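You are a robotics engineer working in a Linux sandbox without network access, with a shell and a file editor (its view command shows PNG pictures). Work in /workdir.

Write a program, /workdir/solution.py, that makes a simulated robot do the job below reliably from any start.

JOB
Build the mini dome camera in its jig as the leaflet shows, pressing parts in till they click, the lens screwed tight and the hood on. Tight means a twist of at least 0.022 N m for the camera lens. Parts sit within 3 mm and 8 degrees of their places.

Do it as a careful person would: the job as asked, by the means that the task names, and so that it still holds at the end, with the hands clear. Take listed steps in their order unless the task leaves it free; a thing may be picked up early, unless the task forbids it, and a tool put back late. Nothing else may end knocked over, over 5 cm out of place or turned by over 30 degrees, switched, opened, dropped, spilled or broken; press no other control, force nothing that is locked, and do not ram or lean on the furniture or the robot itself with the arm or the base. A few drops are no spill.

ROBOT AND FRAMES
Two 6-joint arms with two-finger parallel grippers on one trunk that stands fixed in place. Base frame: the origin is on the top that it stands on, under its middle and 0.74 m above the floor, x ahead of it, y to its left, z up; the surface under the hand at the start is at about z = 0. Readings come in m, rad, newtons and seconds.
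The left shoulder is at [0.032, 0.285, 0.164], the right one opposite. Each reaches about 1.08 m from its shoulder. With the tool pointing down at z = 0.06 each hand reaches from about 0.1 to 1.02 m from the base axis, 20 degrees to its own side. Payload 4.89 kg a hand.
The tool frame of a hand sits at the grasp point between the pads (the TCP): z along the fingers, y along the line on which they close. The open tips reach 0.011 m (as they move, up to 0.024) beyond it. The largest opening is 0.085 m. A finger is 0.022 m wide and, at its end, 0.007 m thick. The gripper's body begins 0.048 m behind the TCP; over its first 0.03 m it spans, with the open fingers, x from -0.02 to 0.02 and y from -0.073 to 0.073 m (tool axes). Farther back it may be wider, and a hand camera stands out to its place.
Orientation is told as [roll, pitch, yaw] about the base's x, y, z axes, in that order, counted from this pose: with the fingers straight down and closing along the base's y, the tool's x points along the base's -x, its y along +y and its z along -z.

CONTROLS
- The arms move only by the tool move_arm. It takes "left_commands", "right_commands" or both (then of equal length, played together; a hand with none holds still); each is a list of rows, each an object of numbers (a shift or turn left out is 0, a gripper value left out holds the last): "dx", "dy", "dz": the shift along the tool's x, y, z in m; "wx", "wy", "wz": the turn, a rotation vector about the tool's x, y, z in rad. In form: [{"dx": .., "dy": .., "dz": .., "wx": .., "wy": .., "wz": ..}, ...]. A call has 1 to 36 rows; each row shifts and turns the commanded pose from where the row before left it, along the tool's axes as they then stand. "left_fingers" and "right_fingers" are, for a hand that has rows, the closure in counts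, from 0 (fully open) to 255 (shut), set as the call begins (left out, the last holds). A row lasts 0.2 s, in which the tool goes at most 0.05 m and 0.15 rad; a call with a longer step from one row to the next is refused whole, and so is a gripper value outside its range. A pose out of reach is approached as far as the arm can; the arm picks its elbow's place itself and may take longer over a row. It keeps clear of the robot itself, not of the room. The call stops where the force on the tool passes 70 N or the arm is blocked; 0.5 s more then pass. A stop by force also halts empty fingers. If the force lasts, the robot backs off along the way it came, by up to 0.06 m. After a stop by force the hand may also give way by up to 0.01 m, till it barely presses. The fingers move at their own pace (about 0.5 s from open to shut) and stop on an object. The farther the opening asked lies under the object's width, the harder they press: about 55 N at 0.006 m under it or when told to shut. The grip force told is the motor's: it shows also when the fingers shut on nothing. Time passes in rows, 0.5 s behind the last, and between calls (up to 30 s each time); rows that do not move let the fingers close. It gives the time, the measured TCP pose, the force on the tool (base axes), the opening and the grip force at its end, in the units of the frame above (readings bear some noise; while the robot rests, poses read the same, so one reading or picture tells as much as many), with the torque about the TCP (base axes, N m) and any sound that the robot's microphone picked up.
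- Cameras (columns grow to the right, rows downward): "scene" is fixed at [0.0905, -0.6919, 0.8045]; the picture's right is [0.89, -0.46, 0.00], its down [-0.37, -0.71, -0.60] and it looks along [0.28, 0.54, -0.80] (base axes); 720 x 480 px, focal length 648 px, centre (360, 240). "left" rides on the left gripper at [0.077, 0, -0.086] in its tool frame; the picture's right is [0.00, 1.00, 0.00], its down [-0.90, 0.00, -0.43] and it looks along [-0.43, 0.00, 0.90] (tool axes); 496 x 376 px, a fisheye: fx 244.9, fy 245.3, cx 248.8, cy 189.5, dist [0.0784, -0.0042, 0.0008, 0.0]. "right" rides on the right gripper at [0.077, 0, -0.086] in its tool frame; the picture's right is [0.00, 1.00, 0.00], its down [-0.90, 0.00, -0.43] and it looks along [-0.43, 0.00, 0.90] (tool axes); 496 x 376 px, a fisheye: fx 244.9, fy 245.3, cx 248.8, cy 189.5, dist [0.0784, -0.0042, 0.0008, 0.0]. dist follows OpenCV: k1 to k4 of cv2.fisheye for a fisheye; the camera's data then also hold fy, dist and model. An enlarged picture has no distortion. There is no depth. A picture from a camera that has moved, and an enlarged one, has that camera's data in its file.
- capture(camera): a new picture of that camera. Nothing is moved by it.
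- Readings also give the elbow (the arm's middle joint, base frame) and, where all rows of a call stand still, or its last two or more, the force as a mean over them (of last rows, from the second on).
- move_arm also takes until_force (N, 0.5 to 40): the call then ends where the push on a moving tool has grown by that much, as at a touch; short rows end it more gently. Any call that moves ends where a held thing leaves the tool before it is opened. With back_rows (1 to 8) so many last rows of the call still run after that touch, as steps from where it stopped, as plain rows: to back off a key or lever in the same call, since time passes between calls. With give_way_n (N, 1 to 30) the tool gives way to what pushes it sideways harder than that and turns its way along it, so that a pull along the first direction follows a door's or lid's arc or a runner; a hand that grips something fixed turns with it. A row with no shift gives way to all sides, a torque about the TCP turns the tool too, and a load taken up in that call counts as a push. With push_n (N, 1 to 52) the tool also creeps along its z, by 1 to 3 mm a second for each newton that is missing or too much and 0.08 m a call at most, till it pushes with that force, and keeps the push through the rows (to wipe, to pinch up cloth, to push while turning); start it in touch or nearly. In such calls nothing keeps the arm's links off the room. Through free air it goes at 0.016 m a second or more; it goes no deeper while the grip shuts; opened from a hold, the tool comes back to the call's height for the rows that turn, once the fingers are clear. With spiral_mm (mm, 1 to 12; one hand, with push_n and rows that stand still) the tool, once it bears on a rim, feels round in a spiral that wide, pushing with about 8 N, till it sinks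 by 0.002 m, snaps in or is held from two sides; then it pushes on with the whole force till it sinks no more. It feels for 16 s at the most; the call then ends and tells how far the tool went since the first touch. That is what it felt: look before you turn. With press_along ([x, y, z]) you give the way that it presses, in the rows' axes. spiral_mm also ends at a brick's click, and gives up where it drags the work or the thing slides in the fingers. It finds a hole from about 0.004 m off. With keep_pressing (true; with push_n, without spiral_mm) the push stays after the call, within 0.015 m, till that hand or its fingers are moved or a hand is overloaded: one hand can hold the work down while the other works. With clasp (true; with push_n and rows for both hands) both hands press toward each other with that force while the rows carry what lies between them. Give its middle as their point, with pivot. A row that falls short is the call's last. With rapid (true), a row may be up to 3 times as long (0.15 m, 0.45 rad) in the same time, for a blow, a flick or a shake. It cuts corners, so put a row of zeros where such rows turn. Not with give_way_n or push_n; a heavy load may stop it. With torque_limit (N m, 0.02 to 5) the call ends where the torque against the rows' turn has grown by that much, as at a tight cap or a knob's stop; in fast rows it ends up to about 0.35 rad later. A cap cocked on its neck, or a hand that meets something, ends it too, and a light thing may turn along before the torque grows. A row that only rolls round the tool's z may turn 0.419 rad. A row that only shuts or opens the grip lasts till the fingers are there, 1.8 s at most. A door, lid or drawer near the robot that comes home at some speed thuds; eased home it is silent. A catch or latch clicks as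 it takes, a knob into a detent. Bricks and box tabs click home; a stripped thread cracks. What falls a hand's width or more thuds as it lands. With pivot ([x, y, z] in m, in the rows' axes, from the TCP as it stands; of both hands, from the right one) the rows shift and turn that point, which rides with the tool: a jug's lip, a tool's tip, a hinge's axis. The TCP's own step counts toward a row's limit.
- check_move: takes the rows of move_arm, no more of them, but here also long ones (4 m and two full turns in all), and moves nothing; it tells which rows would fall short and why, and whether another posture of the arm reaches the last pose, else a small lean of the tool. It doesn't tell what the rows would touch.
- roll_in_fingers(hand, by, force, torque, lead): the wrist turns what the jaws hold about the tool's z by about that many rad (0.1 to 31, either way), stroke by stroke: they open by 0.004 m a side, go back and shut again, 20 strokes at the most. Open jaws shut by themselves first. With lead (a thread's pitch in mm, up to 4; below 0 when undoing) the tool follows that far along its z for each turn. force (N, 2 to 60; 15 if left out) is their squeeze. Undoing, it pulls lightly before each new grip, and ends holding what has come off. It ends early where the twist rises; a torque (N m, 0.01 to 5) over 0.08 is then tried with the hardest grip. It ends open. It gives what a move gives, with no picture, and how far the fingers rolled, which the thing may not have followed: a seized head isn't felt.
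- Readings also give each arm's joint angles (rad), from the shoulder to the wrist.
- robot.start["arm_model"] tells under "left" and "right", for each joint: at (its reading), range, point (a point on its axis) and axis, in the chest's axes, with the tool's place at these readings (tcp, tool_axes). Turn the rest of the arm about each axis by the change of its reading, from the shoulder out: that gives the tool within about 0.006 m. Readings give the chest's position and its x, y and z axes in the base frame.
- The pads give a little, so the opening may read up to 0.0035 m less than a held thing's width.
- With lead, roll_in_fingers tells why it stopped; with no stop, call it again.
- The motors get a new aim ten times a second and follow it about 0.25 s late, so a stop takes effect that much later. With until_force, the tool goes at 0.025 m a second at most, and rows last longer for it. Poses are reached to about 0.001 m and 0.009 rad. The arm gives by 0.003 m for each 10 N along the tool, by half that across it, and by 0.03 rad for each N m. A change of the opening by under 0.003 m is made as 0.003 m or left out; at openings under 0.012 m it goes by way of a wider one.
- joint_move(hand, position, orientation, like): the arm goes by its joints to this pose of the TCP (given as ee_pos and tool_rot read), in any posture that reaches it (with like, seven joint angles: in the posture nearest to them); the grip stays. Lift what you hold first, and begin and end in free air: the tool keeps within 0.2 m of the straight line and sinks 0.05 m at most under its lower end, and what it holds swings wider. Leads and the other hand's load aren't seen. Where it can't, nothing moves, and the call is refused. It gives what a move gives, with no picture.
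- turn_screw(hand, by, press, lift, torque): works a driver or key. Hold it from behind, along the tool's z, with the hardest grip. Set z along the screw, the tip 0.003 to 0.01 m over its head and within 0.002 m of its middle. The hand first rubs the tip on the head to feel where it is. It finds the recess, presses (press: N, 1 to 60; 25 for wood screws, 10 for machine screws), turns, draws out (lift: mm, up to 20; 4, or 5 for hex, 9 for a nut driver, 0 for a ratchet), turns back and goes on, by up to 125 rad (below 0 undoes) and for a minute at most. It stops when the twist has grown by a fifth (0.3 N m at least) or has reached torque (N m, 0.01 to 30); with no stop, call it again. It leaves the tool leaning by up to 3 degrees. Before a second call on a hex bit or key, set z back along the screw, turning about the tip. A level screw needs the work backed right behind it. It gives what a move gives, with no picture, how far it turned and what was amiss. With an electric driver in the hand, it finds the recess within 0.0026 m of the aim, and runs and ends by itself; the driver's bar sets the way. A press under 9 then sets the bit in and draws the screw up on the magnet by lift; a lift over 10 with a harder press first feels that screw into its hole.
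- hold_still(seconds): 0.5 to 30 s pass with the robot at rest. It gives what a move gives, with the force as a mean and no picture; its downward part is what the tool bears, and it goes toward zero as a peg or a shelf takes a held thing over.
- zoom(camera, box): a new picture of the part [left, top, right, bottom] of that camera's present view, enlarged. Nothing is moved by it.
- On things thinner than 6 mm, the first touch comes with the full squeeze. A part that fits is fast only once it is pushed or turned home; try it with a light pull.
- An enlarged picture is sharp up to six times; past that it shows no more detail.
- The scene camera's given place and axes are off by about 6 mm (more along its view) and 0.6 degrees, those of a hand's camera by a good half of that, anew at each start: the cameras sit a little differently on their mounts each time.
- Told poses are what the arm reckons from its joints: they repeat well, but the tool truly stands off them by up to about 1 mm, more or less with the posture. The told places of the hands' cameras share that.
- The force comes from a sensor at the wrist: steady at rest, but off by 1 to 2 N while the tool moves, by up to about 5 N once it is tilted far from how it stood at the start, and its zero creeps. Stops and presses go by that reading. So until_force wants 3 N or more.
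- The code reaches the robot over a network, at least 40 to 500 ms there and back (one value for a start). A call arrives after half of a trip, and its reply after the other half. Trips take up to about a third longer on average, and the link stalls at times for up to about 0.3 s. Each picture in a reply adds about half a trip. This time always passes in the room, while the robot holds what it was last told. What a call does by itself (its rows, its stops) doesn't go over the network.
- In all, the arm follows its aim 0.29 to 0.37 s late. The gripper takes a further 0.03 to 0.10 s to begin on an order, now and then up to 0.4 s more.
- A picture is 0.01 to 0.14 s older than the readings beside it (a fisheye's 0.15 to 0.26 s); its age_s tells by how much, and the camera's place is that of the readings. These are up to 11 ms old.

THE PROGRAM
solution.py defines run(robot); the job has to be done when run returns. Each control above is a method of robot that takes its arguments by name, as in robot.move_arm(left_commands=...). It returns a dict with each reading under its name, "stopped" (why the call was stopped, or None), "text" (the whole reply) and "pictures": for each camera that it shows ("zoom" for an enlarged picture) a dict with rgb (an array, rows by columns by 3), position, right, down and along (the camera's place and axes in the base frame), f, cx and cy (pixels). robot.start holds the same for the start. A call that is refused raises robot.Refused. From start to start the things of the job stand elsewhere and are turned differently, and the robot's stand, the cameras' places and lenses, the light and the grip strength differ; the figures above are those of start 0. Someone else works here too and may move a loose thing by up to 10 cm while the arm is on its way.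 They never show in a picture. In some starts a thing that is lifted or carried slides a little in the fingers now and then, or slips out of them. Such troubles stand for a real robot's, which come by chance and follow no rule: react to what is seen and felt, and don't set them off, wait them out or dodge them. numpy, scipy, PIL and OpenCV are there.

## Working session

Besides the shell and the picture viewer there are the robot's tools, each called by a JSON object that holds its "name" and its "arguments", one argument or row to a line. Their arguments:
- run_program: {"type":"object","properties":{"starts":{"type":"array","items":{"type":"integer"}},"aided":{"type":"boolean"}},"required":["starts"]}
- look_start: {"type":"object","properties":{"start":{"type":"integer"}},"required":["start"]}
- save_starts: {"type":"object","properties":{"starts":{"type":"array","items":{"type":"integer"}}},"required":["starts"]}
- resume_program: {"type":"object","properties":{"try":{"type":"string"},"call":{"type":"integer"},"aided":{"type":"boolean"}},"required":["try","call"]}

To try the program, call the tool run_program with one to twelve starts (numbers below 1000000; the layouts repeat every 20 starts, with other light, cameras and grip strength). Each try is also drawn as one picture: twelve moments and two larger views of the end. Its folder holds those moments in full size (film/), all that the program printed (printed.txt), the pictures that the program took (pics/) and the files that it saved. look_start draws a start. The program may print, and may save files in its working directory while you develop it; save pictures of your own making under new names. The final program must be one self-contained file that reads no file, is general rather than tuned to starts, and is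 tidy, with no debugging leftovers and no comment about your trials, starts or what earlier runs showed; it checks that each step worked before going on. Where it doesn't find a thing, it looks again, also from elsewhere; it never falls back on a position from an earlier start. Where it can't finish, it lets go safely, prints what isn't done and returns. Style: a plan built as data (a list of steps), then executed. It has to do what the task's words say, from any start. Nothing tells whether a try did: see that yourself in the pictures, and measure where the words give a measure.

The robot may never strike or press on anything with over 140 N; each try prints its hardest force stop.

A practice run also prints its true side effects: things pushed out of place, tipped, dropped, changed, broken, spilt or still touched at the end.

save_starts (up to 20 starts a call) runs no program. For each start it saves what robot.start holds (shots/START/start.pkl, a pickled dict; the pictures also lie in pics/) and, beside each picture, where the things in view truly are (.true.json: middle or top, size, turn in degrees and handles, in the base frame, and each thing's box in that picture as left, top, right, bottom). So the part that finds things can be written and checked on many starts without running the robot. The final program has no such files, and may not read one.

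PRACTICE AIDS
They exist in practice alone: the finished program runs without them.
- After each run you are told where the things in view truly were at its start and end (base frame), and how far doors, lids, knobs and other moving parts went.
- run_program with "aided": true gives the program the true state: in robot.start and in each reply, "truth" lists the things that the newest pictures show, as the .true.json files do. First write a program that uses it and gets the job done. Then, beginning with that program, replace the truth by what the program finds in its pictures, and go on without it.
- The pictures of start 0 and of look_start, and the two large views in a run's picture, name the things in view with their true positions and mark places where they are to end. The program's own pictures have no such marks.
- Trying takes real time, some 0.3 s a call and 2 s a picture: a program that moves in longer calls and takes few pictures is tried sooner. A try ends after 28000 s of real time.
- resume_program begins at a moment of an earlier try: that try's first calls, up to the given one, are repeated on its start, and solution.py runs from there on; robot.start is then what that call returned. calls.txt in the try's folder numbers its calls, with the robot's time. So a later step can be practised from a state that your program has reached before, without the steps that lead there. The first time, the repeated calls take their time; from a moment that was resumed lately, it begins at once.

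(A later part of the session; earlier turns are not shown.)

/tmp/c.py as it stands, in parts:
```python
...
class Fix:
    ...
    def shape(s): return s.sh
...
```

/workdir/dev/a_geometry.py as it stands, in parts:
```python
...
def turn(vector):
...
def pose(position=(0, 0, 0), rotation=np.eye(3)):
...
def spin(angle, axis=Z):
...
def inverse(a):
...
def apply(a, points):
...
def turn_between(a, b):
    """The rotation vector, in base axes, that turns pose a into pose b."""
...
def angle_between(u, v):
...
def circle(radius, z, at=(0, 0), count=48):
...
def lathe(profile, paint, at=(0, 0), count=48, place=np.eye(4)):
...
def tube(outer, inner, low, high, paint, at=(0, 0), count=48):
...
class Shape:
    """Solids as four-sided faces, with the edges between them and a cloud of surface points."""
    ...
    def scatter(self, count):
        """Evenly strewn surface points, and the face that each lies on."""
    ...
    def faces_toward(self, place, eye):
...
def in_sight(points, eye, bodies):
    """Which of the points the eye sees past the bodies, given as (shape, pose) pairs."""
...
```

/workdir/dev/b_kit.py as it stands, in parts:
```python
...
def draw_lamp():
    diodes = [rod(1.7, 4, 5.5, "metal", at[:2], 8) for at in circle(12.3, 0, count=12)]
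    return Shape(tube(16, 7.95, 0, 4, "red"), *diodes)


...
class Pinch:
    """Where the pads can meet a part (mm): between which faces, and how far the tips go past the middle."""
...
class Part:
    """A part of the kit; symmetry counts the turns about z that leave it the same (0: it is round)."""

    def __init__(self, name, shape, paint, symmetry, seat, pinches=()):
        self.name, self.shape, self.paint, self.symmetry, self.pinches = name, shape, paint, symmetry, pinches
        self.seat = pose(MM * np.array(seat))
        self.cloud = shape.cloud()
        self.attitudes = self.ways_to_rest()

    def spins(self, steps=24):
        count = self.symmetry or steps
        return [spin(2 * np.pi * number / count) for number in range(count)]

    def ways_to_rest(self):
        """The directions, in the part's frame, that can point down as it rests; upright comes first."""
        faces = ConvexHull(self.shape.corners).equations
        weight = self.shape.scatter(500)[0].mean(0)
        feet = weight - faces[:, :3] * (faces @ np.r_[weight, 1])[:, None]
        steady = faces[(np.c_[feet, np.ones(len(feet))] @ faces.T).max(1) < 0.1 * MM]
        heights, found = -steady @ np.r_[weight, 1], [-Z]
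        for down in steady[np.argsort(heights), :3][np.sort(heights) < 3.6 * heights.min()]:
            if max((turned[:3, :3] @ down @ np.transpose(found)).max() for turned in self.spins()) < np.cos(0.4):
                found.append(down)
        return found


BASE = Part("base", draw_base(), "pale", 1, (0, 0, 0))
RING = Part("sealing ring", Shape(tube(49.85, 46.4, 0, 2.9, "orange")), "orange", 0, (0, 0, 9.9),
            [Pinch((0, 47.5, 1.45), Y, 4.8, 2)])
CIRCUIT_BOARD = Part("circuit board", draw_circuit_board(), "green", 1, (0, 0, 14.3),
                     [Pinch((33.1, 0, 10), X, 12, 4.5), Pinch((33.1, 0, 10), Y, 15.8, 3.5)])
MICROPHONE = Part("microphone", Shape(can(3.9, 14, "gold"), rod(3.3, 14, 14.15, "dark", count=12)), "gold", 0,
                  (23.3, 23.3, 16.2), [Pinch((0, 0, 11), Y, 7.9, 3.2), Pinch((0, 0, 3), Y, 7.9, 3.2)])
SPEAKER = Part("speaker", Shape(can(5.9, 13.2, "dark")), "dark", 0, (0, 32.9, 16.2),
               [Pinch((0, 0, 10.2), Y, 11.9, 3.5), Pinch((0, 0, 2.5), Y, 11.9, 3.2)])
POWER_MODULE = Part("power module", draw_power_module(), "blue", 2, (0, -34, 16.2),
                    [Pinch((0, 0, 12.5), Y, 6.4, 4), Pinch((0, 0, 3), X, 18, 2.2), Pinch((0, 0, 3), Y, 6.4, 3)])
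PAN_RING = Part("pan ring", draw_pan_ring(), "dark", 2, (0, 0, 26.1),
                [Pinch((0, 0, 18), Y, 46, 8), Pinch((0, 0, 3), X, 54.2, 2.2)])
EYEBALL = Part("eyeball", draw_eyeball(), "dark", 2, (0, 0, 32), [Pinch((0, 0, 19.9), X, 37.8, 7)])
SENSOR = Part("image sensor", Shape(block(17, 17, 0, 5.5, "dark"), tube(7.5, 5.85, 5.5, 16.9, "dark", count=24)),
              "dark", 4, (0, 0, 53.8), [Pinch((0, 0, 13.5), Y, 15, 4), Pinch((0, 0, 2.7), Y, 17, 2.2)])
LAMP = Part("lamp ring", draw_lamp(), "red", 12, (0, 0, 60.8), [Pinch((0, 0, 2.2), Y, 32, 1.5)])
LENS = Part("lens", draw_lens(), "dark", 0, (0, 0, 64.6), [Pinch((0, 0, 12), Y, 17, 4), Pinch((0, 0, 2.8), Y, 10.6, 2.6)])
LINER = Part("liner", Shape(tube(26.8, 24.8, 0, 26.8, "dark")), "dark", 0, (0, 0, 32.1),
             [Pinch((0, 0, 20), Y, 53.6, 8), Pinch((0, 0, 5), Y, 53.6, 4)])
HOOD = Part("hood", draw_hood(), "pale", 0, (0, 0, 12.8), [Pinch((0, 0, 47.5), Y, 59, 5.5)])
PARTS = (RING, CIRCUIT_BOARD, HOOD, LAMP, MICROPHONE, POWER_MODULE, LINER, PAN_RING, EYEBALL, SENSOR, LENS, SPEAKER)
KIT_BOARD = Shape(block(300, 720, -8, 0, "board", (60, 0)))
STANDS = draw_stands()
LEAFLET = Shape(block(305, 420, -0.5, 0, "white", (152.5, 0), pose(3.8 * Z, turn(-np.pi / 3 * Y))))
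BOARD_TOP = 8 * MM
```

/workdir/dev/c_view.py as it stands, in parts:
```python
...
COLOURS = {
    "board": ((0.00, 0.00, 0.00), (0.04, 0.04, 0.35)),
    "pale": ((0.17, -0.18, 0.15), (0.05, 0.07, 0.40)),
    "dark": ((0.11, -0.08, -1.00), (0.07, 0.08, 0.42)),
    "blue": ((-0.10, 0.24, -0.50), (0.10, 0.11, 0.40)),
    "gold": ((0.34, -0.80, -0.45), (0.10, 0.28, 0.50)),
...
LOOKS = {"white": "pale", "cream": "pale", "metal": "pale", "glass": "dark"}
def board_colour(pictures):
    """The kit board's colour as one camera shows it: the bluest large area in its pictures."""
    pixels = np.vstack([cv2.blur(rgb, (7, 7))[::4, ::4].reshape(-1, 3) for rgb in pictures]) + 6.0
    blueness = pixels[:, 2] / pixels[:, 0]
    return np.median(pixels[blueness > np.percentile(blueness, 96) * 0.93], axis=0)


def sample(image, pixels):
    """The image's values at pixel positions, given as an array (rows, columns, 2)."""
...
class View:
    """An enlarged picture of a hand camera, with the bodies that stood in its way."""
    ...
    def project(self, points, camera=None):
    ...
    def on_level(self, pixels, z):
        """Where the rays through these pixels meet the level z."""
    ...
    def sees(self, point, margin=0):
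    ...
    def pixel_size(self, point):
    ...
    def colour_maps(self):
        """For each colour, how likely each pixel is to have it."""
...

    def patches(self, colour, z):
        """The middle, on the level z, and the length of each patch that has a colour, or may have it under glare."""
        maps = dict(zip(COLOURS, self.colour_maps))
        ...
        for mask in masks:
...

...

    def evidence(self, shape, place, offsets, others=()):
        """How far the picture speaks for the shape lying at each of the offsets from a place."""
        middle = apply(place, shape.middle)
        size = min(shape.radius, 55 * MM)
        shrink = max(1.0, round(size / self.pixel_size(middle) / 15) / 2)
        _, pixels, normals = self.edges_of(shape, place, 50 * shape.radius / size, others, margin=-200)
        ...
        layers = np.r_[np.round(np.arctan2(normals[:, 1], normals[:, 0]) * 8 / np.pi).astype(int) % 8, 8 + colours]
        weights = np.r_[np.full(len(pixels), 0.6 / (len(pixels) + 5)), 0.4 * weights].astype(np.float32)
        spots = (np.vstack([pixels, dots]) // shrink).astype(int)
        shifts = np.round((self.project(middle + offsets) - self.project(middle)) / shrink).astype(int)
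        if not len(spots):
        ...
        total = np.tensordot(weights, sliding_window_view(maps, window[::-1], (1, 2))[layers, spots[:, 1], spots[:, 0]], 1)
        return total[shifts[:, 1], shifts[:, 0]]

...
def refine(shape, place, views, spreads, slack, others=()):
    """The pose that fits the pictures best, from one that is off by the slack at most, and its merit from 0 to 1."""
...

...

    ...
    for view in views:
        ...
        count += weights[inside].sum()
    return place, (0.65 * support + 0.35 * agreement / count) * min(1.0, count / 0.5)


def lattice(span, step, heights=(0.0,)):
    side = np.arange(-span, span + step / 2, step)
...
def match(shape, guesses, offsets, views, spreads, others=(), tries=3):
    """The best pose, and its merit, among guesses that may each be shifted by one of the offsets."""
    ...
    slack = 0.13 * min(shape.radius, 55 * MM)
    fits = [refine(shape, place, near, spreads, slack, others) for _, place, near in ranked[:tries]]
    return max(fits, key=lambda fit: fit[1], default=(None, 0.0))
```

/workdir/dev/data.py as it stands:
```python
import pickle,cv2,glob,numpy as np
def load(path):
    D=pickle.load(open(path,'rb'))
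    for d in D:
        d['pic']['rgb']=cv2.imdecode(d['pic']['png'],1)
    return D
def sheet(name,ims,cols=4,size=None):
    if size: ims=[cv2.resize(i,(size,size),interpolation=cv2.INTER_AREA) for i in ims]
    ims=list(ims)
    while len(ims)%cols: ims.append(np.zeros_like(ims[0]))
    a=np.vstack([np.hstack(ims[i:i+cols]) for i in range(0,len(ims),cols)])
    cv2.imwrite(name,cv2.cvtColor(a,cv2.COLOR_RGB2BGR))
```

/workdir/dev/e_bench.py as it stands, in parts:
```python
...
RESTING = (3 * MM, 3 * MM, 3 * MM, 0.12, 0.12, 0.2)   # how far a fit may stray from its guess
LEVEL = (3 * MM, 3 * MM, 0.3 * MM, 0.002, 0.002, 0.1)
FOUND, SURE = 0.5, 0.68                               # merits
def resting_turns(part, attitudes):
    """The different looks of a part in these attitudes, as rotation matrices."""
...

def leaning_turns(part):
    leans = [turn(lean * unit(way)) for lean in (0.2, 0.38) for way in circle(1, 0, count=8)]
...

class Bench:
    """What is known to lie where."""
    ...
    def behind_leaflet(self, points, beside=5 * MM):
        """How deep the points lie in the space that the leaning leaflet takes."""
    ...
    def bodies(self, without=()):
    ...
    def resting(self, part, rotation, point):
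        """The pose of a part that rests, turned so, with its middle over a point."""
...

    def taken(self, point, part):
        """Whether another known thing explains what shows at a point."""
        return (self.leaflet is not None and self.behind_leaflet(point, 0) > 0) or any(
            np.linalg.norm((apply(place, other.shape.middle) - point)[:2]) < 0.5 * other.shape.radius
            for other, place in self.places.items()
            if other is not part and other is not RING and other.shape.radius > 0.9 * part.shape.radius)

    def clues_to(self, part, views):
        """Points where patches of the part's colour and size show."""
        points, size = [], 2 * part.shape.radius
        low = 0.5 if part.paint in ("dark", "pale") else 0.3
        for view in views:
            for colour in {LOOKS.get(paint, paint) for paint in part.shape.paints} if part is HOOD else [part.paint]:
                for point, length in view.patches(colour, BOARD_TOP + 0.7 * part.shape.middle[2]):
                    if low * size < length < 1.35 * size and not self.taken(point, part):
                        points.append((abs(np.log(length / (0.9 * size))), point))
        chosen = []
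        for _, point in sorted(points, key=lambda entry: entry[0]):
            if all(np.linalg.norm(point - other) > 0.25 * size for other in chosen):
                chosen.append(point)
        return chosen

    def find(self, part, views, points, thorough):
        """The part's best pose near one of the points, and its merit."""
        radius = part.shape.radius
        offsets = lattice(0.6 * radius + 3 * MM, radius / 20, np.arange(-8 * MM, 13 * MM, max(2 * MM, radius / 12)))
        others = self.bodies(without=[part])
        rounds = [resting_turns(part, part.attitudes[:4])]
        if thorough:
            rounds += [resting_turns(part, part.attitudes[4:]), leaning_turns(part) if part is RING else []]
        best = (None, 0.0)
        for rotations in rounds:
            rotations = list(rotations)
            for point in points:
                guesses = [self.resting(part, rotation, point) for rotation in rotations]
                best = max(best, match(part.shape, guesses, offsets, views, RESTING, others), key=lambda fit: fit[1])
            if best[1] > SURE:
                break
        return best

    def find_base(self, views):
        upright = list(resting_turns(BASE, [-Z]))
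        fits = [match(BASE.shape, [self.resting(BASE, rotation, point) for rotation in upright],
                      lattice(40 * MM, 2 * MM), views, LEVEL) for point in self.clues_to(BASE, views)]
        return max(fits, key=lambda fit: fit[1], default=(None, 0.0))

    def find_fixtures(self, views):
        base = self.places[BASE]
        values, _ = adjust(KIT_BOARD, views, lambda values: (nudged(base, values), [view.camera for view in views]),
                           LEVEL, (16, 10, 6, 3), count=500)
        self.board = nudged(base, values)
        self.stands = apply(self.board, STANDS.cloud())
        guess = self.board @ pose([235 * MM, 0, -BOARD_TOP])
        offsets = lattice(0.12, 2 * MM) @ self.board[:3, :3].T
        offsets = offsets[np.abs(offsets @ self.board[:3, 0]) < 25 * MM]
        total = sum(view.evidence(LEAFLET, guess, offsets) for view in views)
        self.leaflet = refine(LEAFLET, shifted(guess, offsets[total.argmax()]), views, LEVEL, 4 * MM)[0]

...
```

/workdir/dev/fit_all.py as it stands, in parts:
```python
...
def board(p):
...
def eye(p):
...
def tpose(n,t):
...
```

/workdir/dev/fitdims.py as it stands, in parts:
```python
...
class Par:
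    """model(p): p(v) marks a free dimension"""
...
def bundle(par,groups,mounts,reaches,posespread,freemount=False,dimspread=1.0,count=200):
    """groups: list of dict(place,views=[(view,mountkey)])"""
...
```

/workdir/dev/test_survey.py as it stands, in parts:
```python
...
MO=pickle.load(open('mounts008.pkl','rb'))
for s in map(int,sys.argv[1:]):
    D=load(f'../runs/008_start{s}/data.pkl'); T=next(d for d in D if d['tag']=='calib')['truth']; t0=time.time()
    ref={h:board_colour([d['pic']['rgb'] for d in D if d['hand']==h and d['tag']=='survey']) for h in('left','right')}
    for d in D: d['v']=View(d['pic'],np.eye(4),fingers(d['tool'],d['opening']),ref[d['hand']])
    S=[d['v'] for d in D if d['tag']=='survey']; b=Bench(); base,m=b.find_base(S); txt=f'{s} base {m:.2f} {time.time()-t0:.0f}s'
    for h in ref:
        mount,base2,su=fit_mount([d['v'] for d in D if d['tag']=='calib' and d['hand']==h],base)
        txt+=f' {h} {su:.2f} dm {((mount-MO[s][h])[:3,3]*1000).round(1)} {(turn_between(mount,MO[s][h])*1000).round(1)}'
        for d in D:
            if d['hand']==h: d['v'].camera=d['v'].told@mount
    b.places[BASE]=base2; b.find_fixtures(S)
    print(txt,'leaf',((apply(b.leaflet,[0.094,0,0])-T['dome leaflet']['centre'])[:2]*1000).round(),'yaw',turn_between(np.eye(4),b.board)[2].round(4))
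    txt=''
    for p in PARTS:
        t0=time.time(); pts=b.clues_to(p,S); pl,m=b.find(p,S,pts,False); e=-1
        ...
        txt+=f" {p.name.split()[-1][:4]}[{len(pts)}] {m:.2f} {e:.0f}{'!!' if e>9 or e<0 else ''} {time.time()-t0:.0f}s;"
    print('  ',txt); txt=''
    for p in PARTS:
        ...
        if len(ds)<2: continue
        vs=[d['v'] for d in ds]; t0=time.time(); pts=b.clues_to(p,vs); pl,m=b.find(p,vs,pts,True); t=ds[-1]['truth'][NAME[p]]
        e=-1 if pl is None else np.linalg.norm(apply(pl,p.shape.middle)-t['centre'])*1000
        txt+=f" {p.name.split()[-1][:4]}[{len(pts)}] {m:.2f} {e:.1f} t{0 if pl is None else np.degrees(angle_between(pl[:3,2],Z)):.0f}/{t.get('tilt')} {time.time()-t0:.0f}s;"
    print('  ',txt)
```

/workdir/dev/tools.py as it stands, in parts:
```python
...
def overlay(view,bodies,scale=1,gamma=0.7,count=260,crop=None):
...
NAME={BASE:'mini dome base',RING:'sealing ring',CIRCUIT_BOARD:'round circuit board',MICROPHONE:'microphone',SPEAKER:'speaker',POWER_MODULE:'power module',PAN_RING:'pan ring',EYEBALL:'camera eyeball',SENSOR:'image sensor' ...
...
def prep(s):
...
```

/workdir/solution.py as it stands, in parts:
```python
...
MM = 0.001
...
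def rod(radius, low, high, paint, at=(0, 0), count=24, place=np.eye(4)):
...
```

View /workdir/pics/a.png

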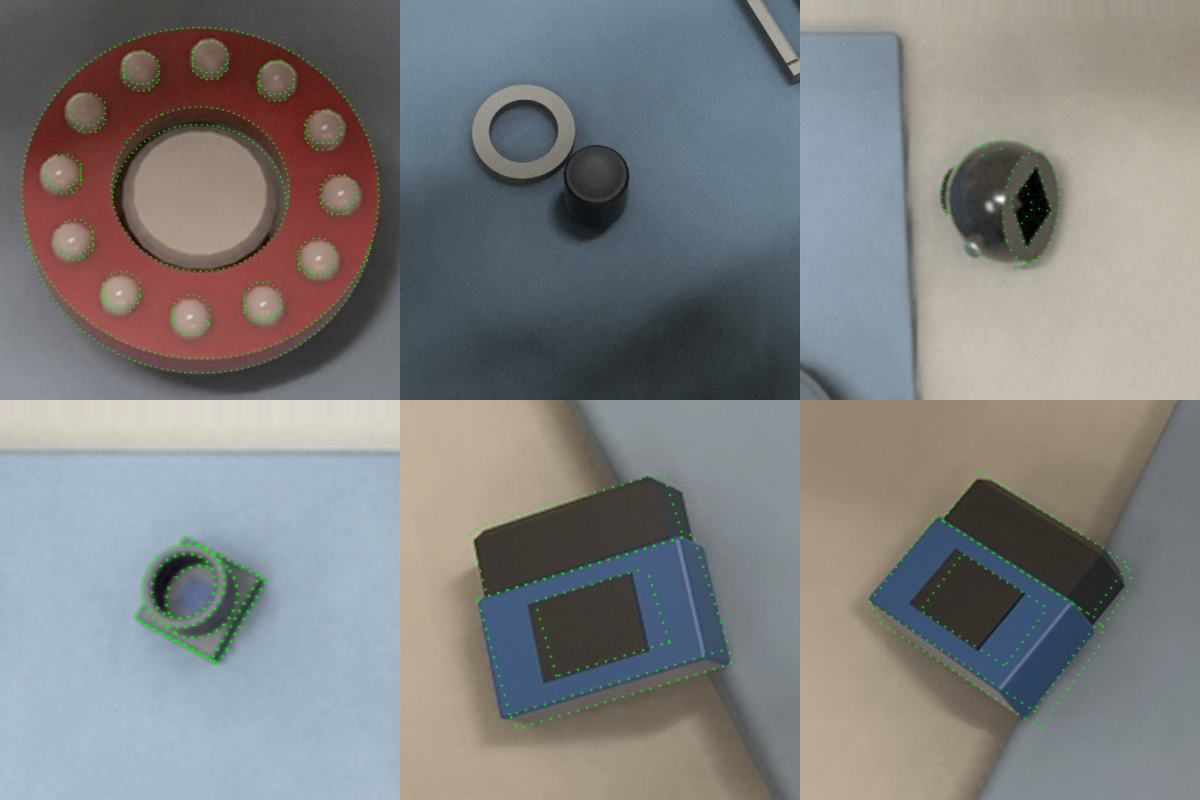

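```bash
cd /workdir/dev; python3 - <<'E'
s=open('b_kit.py').read()
s=s.replace('''    diodes = [rod(1.7, 4, 5.5, "metal", at[:2], 8) for at in circle(12.3, 0, count=12)]
''','''    bead = [(0, 4), (1.75, 4), (1.8, 4.6), (1.5, 5.4), (0.8, 6), (0, 6.1)]
    diodes = [lathe(bead, "red", at[:2], 10) for at in circle(12.35, 0, count=12)]
''')
s=s.replace('''    """A part of the kit; symmetry counts the turns about z that leave it the same (0: it is round)."""

    def __init__(self, name, shape, paint, symmetry, seat, pinches=()):''','''    """A part of the kit; symmetry counts the turns about z that leave it the same (0: it is round)."""

    def __init__(self, name, shape, paint, symmetry, seat, pinches=(), either_way_up=False):''')
s=s.replace('''        self.attitudes = self.ways_to_rest()
''','''        self.attitudes = [down for down in self.ways_to_rest() if not either_way_up or down[2] < 0.9]
''')
s=s.replace('''[Pinch((0, 47.5, 1.45), Y, 4.8, 2)])''','''[Pinch((0, 47.5, 1.45), Y, 4.8, 2)], either_way_up=True)''')
s=s.replace('''Pinch((0, 0, 2.5), Y, 11.9, 3.2)])''','''Pinch((0, 0, 2.5), Y, 11.9, 3.2)], either_way_up=True)''')
s=s.replace('''Pinch((0, 0, 5), Y, 53.6, 4)])''','''Pinch((0, 0, 5), Y, 53.6, 4)], either_way_up=True)''')
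s=s.replace('''PARTS = (RING, CIRCUIT_BOARD, HOOD, LAMP, MICROPHONE, POWER_MODULE, LINER, PAN_RING, EYEBALL, SENSOR, LENS, SPEAKER)
''','''LOOK_ALIKES = ([CIRCUIT_BOARD], [RING], [HOOD], [LAMP], [MICROPHONE], [POWER_MODULE], [LINER, PAN_RING, EYEBALL],
               [SENSOR, LENS, SPEAKER])
''')
open('b_kit.py','w').write(s)
s=open('c_view.py').read()
a=s.index('    def patches('); b=s.index('    def evidence(')
s=s[:a]+'''    def patches(self, colour, z, size):
        """The middle, on the level z, and the length of each patch that has a colour, in shade or under glare too."""
        maps = dict(zip(COLOURS, self.colour_maps))
        masks = [maps[colour] > 0.5] + [maps["board"] < 0.5] * (colour in ("dark", "pale"))
        if colour == "dark":
            span = int(1.2 * size / self.pixel_size(self.on_level(self.centre, z)))
            masks.append(cv2.morphologyEx(np.log(self.tone.mean(2)), cv2.MORPH_BLACKHAT, np.ones((span, span))) > 0.17)
        for mask in masks:
            mask = cv2.morphologyEx(np.uint8(mask), cv2.MORPH_OPEN, np.ones((3, 3)))
            for border in cv2.findContours(mask, cv2.RETR_LIST, cv2.CHAIN_APPROX_SIMPLE)[0]:
                middle, radius = cv2.minEnclosingCircle(border)
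                if -cv2.contourArea(border, True) > (0.1 if colour == "orange" else 0.7) * radius ** 2:
                    point = self.on_level(middle, z)
                    yield point, 2 * radius * self.pixel_size(point)

    def spill(self, shape, place, colour):
        """How much of a colour shows just outside a shape, where there should be none."""
        rim = cv2.convexHull(np.float32(self.project(apply(place, shape.corners))))[:, 0]
        rim = np.vstack([rim, (rim + np.roll(rim, 1, 0)) / 2])
        middle = (rim.min(0) + rim.max(0)) / 2
        return float(sample(self.colour_maps[list(COLOURS).index(colour)], (middle + 1.3 * (rim - middle))[None]).mean())

    def faces_of(self, shape, place, count, others=()):
        """Pixels of visible surface points, their colours, and weights that add up to the share that nothing hides."""
        points, faces = shape.scatter(count)
        points, keep = apply(place, points), shape.faces_toward(place, self.eye)[faces]
        keep[keep] = in_sight(points[keep], self.eye, [(shape, place)])
        colours = np.array([list(COLOURS).index(LOOKS.get(paint, paint)) for paint in shape.paints[faces[keep]]], int)
        weights = np.bincount(colours)[colours] ** -0.5
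        free = in_sight(points[keep], self.eye, [*self.bodies, *others])
        return self.project(points[keep][free]), colours[free], weights[free] / (weights.sum() + 1e-9)

'''+s[b:]
s=s.replace('''np.full(len(pixels), 0.6 / (len(pixels) + 5)), 0.4 * weights]''','''np.full(len(pixels), 0.6 * weights.sum() / (len(pixels) + 5)), 0.4 * weights]''')
s=s.replace('''        spots = (np.vstack([pixels, dots]) // shrink).astype(int)
''','''        spots = (np.clip(np.vstack([pixels, dots]), -200, self.size + 200) // shrink).astype(int)
''')
s=s.replace('''        return total[shifts[:, 1], shifts[:, 0]]''','''        return total[shifts[:, 1], shifts[:, 0]]''')
s=s.replace('''min(1.0, count / 0.5)''','''min(1.0, count / 0.6)''')
open('c_view.py','w').write(s)
s=open('e_bench.py').read()
a=s.index('def leaning_turns'); b=s.index('class Bench')
s=s[:a]+'''def leaning_turns(rotation):
    return [turn(lean * way) @ rotation for lean in (0.22, 0.44) for way in circle(1, 0, count=8)]


'''+s[b:]
a=s.index('    def taken('); b=s.index('    def find_base(')
s=s[:a]+'''    def taken(self, point, part):
        """Whether the leaflet, a bare stand or another known part explains what shows at a point."""
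        if self.leaflet is not None and self.behind_leaflet(point, 0) > 0:
            return True
        return any(other is not part and other.shape.radius > 0.6 * part.shape.radius
                   and np.linalg.norm((apply(place, other.cloud) - point)[:, :2], axis=1).min() < 0.2 * part.shape.radius
                   and (part, other) not in ((RING, CIRCUIT_BOARD), (CIRCUIT_BOARD, RING))
                   for other, place in self.places.items())

    def clues_to(self, part, views):
        """Points where patches of the part's colour and size show."""
        points, size = [], 2 * part.shape.radius
        least = 0.55 if part.paint == "dark" else 0.3
        for view in views:
            for colour in ("pale", "dark") if part is HOOD else [part.paint]:
                for point, length in view.patches(colour, BOARD_TOP + part.shape.middle[2], size):
                    if least * size < length < 1.35 * size and not self.taken(point, part):
                        points.append((abs(np.log(length / (0.9 * size))), point))
        chosen = []
        for _, point in sorted(points, key=lambda entry: entry[0]):
            if all(np.linalg.norm(point - other) > 0.25 * size for other in chosen):
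                chosen.append(point)
        return chosen

    def fit(self, part, views, point, thorough):
        """The part's best pose near a point, and its merit."""
        radius, others = part.shape.radius, self.bodies(without=[part])
        offsets = lattice(0.6 * radius + 3 * MM, radius / 20, np.arange(-8 * MM, 13 * MM, max(2 * MM, radius / 12)))

        def best_of(rotations):
            guesses = [self.resting(part, rotation, point) for rotation in rotations]
            place, merit = match(part.shape, guesses, offsets, views, RESTING, others)
            if place is None:
                return None, 0.0
            spill = min((view.spill(part.shape, place, part.paint) for view in views if view.sees(point)), default=0)
            return place, merit - 0.25 * spill * (part.paint == "dark") + 0.02 * (place[2, 2] - 1)

        usual = part.attitudes[:4] if thorough or part.paint != "dark" else part.attitudes[:1]
        fits = [best_of(resting_turns(part, [down])) for down in usual]
        if thorough and best(fits)[1] < SURE:
            fits += [best_of(resting_turns(part, part.attitudes[4:]))]
        if (thorough or part is RING) and 0 < best(fits)[1] < SURE:
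            fits += [best_of(leaning_turns(best(fits)[0][:3, :3]))]
        return best(fits)

    def spot(self, parts, views, thorough):
        """Notes where each of some parts shows best; of look-alikes at one spot, the best fit gets it."""
        fits = [(*self.fit(part, views, point, thorough), part) for part in parts for point in self.clues_to(part, views)]
        for place, merit, part in sorted(fits, key=lambda fit: -fit[1]):
            if merit > FOUND and part not in self.places and not self.taken(apply(place, part.shape.middle), part):
                self.places[part] = place

'''+s[b:]
s=s.replace('''        return max(fits, key=lambda fit: fit[1], default=(None, 0.0))''','''        return best(fits)''')
s=s.replace('''        guess = self.board @ pose([235 * MM, 0, -BOARD_TOP])''','''        guess = self.board @ pose([240 * MM, 0, -BOARD_TOP])''')
s=s.replace('''< 25 * MM]''','''< 19 * MM]''')
s=s.replace('''        total = sum(view.evidence(LEAFLET, guess, offsets) for view in views)
''','''        views = [view for view in views if view.on_level(view.centre, 0)[0] > self.board[0, 3] + 0.1]
        total = sum(view.evidence(LEAFLET, guess, offsets) for view in views)
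''')
open('e_bench.py','w').write(s)
s=open('c_view.py').read()
s=s.replace('''    fits = [refine(shape, place, near, spreads, slack, others) for _, place, near in ranked[:tries]]
    return max(fits, key=lambda fit: fit[1], default=(None, 0.0))
''','''    return best(refine(shape, place, near, spreads, slack, others) for _, place, near in ranked[:tries])
''')
s=s.replace('''def lattice(''','''def best(fits):
    return max(fits, key=lambda fit: fit[1], default=(None, 0.0))


def lattice(''')
s=s.replace('''        middle = apply(place, shape.middle)
        size = min(shape.radius, 55 * MM)
''','''        middle = apply(place, shape.middle) if shape.radius < 0.1 else self.on_level(self.centre, place[2, 3])
        size = min(shape.radius, 55 * MM)
''')
open('c_view.py','w').write(s)
s=open('test_survey.py').read()
a=s.index("    for p in PARTS:"); b=s.index("    print('  ',txt); txt=''")
s=s[:a]+'''    t0=time.time()
    for g in LOOK_ALIKES: b.spot(g,S,False)
    miss=[p.name for g in LOOK_ALIKES for p in g if p not in b.places]; txt+=f'{time.time()-t0:.0f}s miss {miss}'
    for g in LOOK_ALIKES:
        if [p for p in g if p not in b.places]: b.spot([p for p in g if p not in b.places],S,True)
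    PARTS=[p for g in LOOK_ALIKES for p in g]; txt+=f' {time.time()-t0:.0f}s'
    for p in PARTS:
        e=np.linalg.norm(apply(b.places[p],p.shape.middle)-T[NAME[p]]['centre'])*1000 if p in b.places else -1
        if e>5 or e<0: txt+=f" {p.name} {e:.0f}!!"
'''+s[b:]
s=s.replace("pts=b.clues_to(p,vs); pl,m=b.find(p,vs,pts,True); t=ds[-1]['truth'][NAME[p]]","t=ds[-1]['truth'][NAME[p]]; pts=b.clues_to(p,vs); pl,m=b.fit(p,vs,np.array(t['centre'])+[.003,-.002,0],True)")
s=s.replace('''        txt+=f" {p.name.split()[-1][:4]}[{len(pts)}] {m:.2f} {e:.1f} t''','''        if m<0.66 or e>1.7 or not pts or abs(np.degrees(angle_between(pl[:3,2],Z))-t.get('tilt',0))>2.5: txt+=f" {p.name}[{len(pts)}] {m:.2f} {e:.1f} t''')
s=s.replace("txt+=f' {h} {su:.2f} dm {((mount-MO[s][h])[:3,3]*1000).round(1)} {(turn_between(mount,MO[s][h])*1000).round(1)}'","txt+=f' {h} {su:.2f} dm {((mount-MO[s][h])[:3,3]*1000).round(1)}'")
open('test_survey.py','w').write(s)
E
export OMP_NUM_THREADS=1 OPENBLAS_NUM_THREADS=1; (python3 test_survey.py 100 103 106 108 110 > /tmp/o1 2>&1 & python3 test_survey.py 111 112 116 117 118 > /tmp/o2 2>&1; wait); cat /tmp/o1 /tmp/o2
```

```text
100 base 0.85 3s left 0.80 dm [-0.1 -0.   0.2] right 0.84 dm [ 0.1 -0.1  0.2] leaf [-2.  0.] yaw 0.0008
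   17s miss [] 17s
    hood[3] 0.69 1.8 t0/0 0s; lamp ring[1] 0.79 2.2 t180/0 0s; eyeball[0] 0.60 0.8 t1/0 4s;
103 base 0.79 4s left 0.77 dm [-0.   0.1 -0.1] right 0.76 dm [-0.  -0.3  0.3] leaf [-657.  -59.] yaw -2.5941
   18s miss [] 18s speaker 8!!
    hood[5] 0.68 2.3 t2/0 1s; liner[0] 0.74 1.6 t0/0 0s; eyeball[2] 0.64 1.3 t1/0 4s;
106 base 0.76 6s left 0.79 dm [ 0.  -0.1  0.2] right 0.83 dm [ 0.  -0.3  0.5] leaf [-202. -354.] yaw -1.5628
   16s miss ['microphone', 'liner'] 19s microphone -1!! power module 9!! liner -1!!
    circuit board[1] 0.63 1.1 t8/8 1s; hood[3] 0.50 2.1 t2/0 1s; lamp ring[1] 0.82 3.0 t179/0 0s; microphone[0] 0.50 1.6 t90/90 1s; power module[1] 0.62 0.7 t90/90 1s; liner[0] 0.75 0.8 t0/0 0s; eyeball[2] 0.64 0.6 t1/0 3s; image sensor[3] 0.78 2.1 t1/0 1s; speaker[2] 0.51 0.6 t0/0 1s;
108 base 0.81 4s left 0.83 dm [-0.1  0.1 -0.2] right 0.81 dm [ 0.   0.2 -0.1] leaf [-3.  1.] yaw 0.0001
   10s miss [] 10s
    lamp ring[1] 0.81 1.9 t180/0 0s; power module[1] 0.73 1.4 t87/90 1s; eyeball[2] 0.65 1.3 t1/0 4s;
110 base 0.80 3s left 0.81 dm [-0.2 -0.   0.2] right 0.81 dm [-0.  -0.2  0.4] leaf [-662.    1.] yaw -2.9225
   15s miss [] 15s microphone 5!! power module 8!! image sensor 10!! lens 13!!
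    hood[4] 0.70 2.4 t1/0 0s; lamp ring[1] 0.80 3.0 t179/0 0s;
111 base 0.80 2s left 0.80 dm [-0.1  0.1  0.1] right 0.82 dm [ 0.1 -0.1  0.2] leaf [-662.  -39.] yaw -2.6306
   22s miss [] 22s microphone 7!! power module 8!! eyeball 11!! speaker 8!!
    hood[4] 0.69 1.7 t0/0 0s; lamp ring[1] 0.79 2.0 t179/0 0s; pan ring[1] 0.63 1.4 t9/14 1s;
112 base 0.80 4s left 0.79 dm [-0.   0.1 -0.2] right 0.82 dm [-0.1 -0.1  0.1] leaf [-2.  9.] yaw 0.0003
   12s miss ['eyeball'] 45s
    circuit board[1] 0.64 1.5 t0/0 1s; hood[5] 0.67 1.7 t2/0 1s; lamp ring[1] 0.76 1.8 t179/0 0s; eyeball[2] 0.58 0.7 t50/50 4s; lens[2] 0.62 0.6 t3/0 1s; speaker[2] 0.45 1.4 t0/0 1s;
116 base 0.69 5s left 0.52 dm [ 0.5 -1.  -1.6] right 0.83 dm [-0.1 -0.   0. ] leaf [-2. -0.] yaw 0.0006
   11s miss [] 11s liner 6!! pan ring 7!! eyeball 7!!
    sealing ring[1] 0.77 3.0 t21/22 0s; hood[6] 0.70 1.9 t2/0 0s; lamp ring[1] 0.77 1.8 t179/0 0s; pan ring[1] 0.56 1.9 t17/16 1s; speaker[2] 0.71 0.6 t3/0 1s;
117 base 0.80 4s left 0.83 dm [ 0.1  0.1 -0.1] right 0.80 dm [ 0.1  0.1 -0.1] leaf [-3. -1.] yaw -0.0012
   14s miss [] 14s eyeball 9!!
    hood[3] 0.63 1.2 t1/0 1s; lamp ring[1] 0.78 2.0 t180/0 0s; eyeball[1] 0.62 0.9 t1/0 4s;
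118 base 0.80 3s left 0.79 dm [ 0.1 -0.2  0.5] right 0.80 dm [-0.1  0.1  0.1] leaf [-664.    1.] yaw -2.876
   17s miss ['microphone'] 18s microphone 515!! lens 7!!
    hood[3] 0.68 2.3 t2/0 0s; microphone[1] 0.73 2.8 t91/90 0s; eyeball[1] 0.63 0.8 t2/0 4s;
```

```bash
cd /workdir/dev; export OMP_NUM_THREADS=1 OPENBLAS_NUM_THREADS=1; python3 - <<'E'
from tools import *
from fitdims import Par,bundle
from fit_all import tpose
P=pickle.load(open('poses008.pkl','rb')); ims=[]; G=[]; mounts={}
pal=np.array([(90,110,140),(220,220,200),(0,0,0),(0,0,255),(255,255,0),(0,200,0),(255,128,0),(255,0,100)])
def cm(v): return np.tensordot(v.colour_maps,pal,(0,0)).astype(np.uint8)[::-1,::-1]
def hood(p):
    r,zc=p(29.5,'br'),p(47.5,'bz'); z4=p(40,'z4'); a0=np.arcsin((z4-zc)/r)
    R,c,zs=p(49.8,'R'),p(14,'c'),p(22,'zs')
    sh=[(R-c+c*np.cos(a),zs+c*np.sin(a)) for a in np.linspace(0,1.1,5)]
    return Shape(lathe([(46.5,0),(R,0),*sh,(p(31,'r4'),z4),*[(r*np.cos(a),zc+r*np.sin(a)) for a in np.linspace(a0,np.pi/2,10)],(0,40),(28,38),(46.5,24)],['white']*8+['glass']*11+['white']*2))
for s in (100,103,106,108,110,112,116,118):
    D=prep(s); n='mini dome hood'; ds=[d for d in D if d['tag']==n]; vs=[d['v'] for d in ds]
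    pl=tpose(n,ds[-1]['truth'][n]); pl[2,3]=0.008
    for v in vs: mounts[id(v)]=inverse(v.told)@v.camera
    G.append(dict(place=pl,views=[(v,id(v)) for v in vs]))
    if s==106:
        print([D[0]['v'].board_colour,D[9]['v'].board_colour])
        for t in('microphone','speaker'):
            v=[d['v'] for d in D if d['tag']==t][0]; ims+=[v.rgb[::-1,::-1],cm(v)]
    if s==118:
        c=np.array(D[10]['truth']['microphone']['centre']); v=[d['v'] for d in D[:10] if d['v'].sees(c,10)][0]; ims+=[v.rgb[::-1,::-1],cm(v)]
D=load('../runs/007_start9/data.pkl'); F=pickle.load(open('fit9.pkl','rb')); mounts.update(F['mounts'])
for (n,h),pl in F['places'].items():
    if n=='mini dome hood': G.append(dict(place=pl,views=[(View(d['pic'],np.eye(4)),h) for d in D if d['tag']==n and d['hand']==h]))
par=Par(hood); bundle(par,G,{**{str(k):v for k,v in mounts.items()}},[],[.001]*6) if 0 else None
for g in G: g['views']=[(v,str(k)) for v,k in g['views']]
mounts={str(k):v for k,v in mounts.items()}
bundle(par,G,mounts,[8,6,4,3,2,2],[.001,.001,.0001,1e-4,1e-4,.001],dimspread=2)
ims+=[overlay(G[0]['views'][0][0],[(par.shape(),G[0]['place'])],2,crop=1.1),overlay(G[-1]['views'][-1][0],[(par.shape(),G[-1]['place'])],2,crop=1.1)]
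sheet('../pics/a.png',ims,4,450)
E
```

```text
[array([62., 94., 94.]), array([119., 125., 130.])]
support 0.804 br=30.33 bz=45.31 z4=37.88 R=49.91 c=11.74 zs=20.57 r4=31.10
```

View /workdir/pics/a.png

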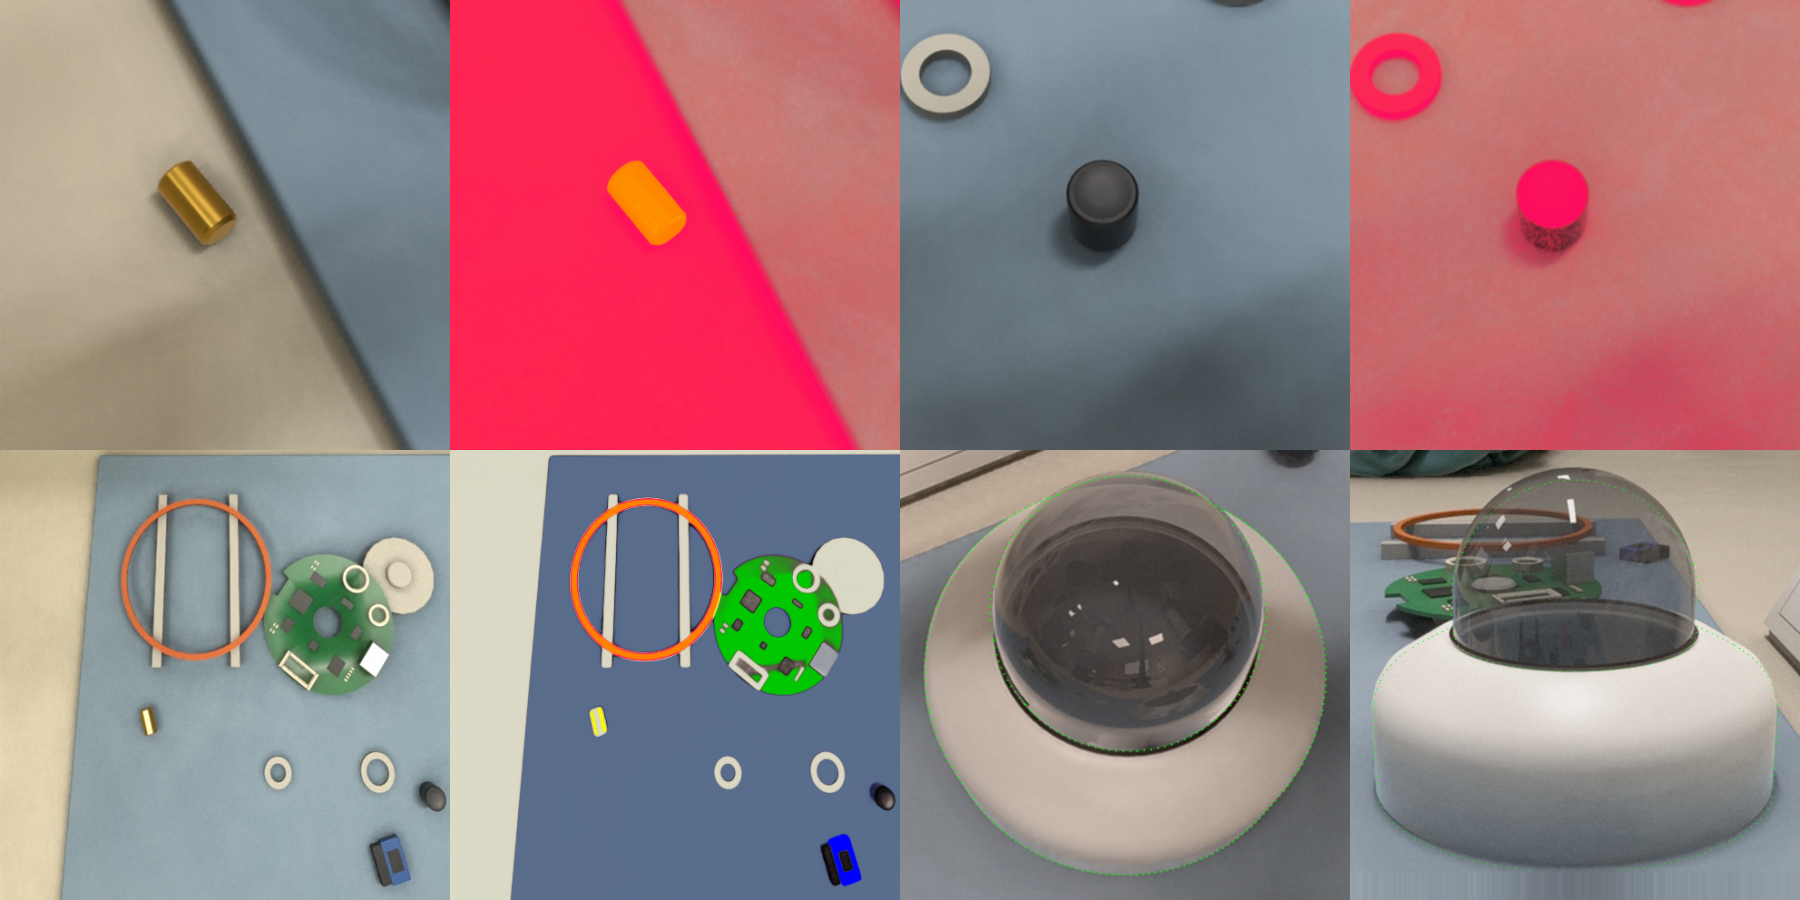

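```bash
cd /workdir/dev; export OMP_NUM_THREADS=1 OPENBLAS_NUM_THREADS=1; python3 - <<'E'
s=open('c_view.py').read()
s=s.replace('''    blueness = pixels[:, 2] / pixels[:, 0]
    return np.median(pixels[blueness > np.percentile(blueness, 96) * 0.93], axis=0)''','''    blueness = pixels[:, 2] / pixels[:, 1]
    return np.median(pixels[blueness > np.percentile(blueness, 96) * 0.975], axis=0)''')
s=s.replace('''        masks = [maps[colour] > 0.5] + [maps["board"] < 0.5] * (colour in ("dark", "pale"))
''','''        masks = [cv2.morphologyEx(maps[colour], cv2.MORPH_CLOSE, np.ones((5, 5))) > 0.5]
        masks += [maps["board"] < 0.5] * (colour in ("dark", "pale"))
''')
open('c_view.py','w').write(s)
s=open('b_kit.py').read()
s=s.replace('''    bead = [(0, 4), (1.75, 4), (1.8, 4.6), (1.5, 5.4), (0.8, 6), (0, 6.1)]
    diodes = [lathe(bead, "red", at[:2], 10) for at in circle(12.35, 0, count=12)]''','''    bead = [(0, 4), *((1.8 * np.cos(a), 4.3 + 1.8 * np.sin(a)) for a in np.linspace(-0.17, np.pi / 2, 5))]
    diodes = [lathe(bead, "red", at[:2], 12) for at in circle(12.35, 0, count=12)]''')
open('b_kit.py','w').write(s)
s=open('e_bench.py').read()
a=s.index('    def find_base('); b=s.index('    def find_fixtures(')
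s=s[:a]+'''    def find_base(self, views):
        """The base's pose and its merit; the gland tells how it is turned."""
        rough = best(match(BASE.shape, [self.resting(BASE, np.eye(3), point)], lattice(40 * MM, 2 * MM), views, LEVEL)
                     for point in self.clues_to(BASE, views))
        if rough[0] is None:
            return rough
        turned = [rough[0] @ spin(yaw) for yaw in np.arange(0, 2 * np.pi, 0.07)]
        return best([rough, match(BASE.shape, turned, lattice(2 * MM, 2 * MM), views, LEVEL)])

'''+s[b:]
s=s.replace("+ 0.02 * (place[2, 2] - 1)","+ 0.04 * min(0.0, place[2, 2])")
open('e_bench.py','w').write(s)
E
python3 - <<'E'
from tools import *
from fitdims import Par,bundle
from fit_all import tpose
ims=[]; G=[]; mounts={}; GL=[]
def hood(p):
    r,zc=p(30,'br'),p(48,'bz'); z4=p(38,'z4')
    R,c,zs=p(49.9,'R'),p(11.7,'c'),p(21,'zs')
    sh=[(R-c+c*np.cos(a),zs+c*np.sin(a)) for a in np.linspace(0,1.1,4)]
    return Shape(lathe([(46.5,0),(R,0),*sh,(p(31.3,'r4'),z4),(r,z4+p(.5,'dz')),*[(r*np.cos(a),zc+r*np.sin(a)) for a in np.linspace(0,np.pi/2,7)],(0,40),(28,36),(46.5,22)],['white']*6+['dark']+['glass']*9+['white']*2))
def lamp(p):
    bead=[(0,4),*((p(1.8,'r')*np.cos(a),p(4.3,'z')+p(1.8,'r')*np.sin(a)) for a in np.linspace(-.17,np.pi/2,5))]
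    return Shape(tube(16,7.95,0,4,'red'),*[lathe(bead,'red',at[:2],12) for at in circle(p(12.35,'R'),0,count=12)])
for s in (100,103,108,110,112):
    D=prep(s)
    for n,g in(('mini dome hood',G),('infrared lamp ring',GL)):
        ds=[d for d in D if d['tag']==n]; vs=[d['v'] for d in ds]
        pl=tpose(n,ds[-1]['truth'][n]); pl[2,3]=0.008 if g is G else 0.018
        for v in vs: mounts[str(id(v))]=inverse(v.told)@v.camera
        g.append(dict(place=pl,views=[(v,str(id(v))) for v in vs]))
D=load('../runs/007_start9/data.pkl'); F=pickle.load(open('fit9.pkl','rb')); mounts.update(F['mounts'])
for (n,h),pl in F['places'].items():
    if n=='mini dome hood': G+=[dict(place=pl,views=[(View(d['pic'],np.eye(4)),h) for d in D if d['tag']==n and d['hand']==h]*3)]
par=Par(hood); bundle(par,G,mounts,[6,5,4,3,2,2],[.001,.001,.0001,1e-4,1e-4,.001],dimspread=1)
par=Par(lamp); bundle(par,GL,mounts,[8,5,4,3,2,2],[.001,.001,.001,1e-4,1e-4,.001],dimspread=1)
E
```

```text
support 0.811 br=29.50 bz=47.89 z4=38.00 R=49.94 c=11.48 zs=20.58 r4=30.57 dz=-0.33
support 0.775 r=1.75 z=4.82 R=12.65
```

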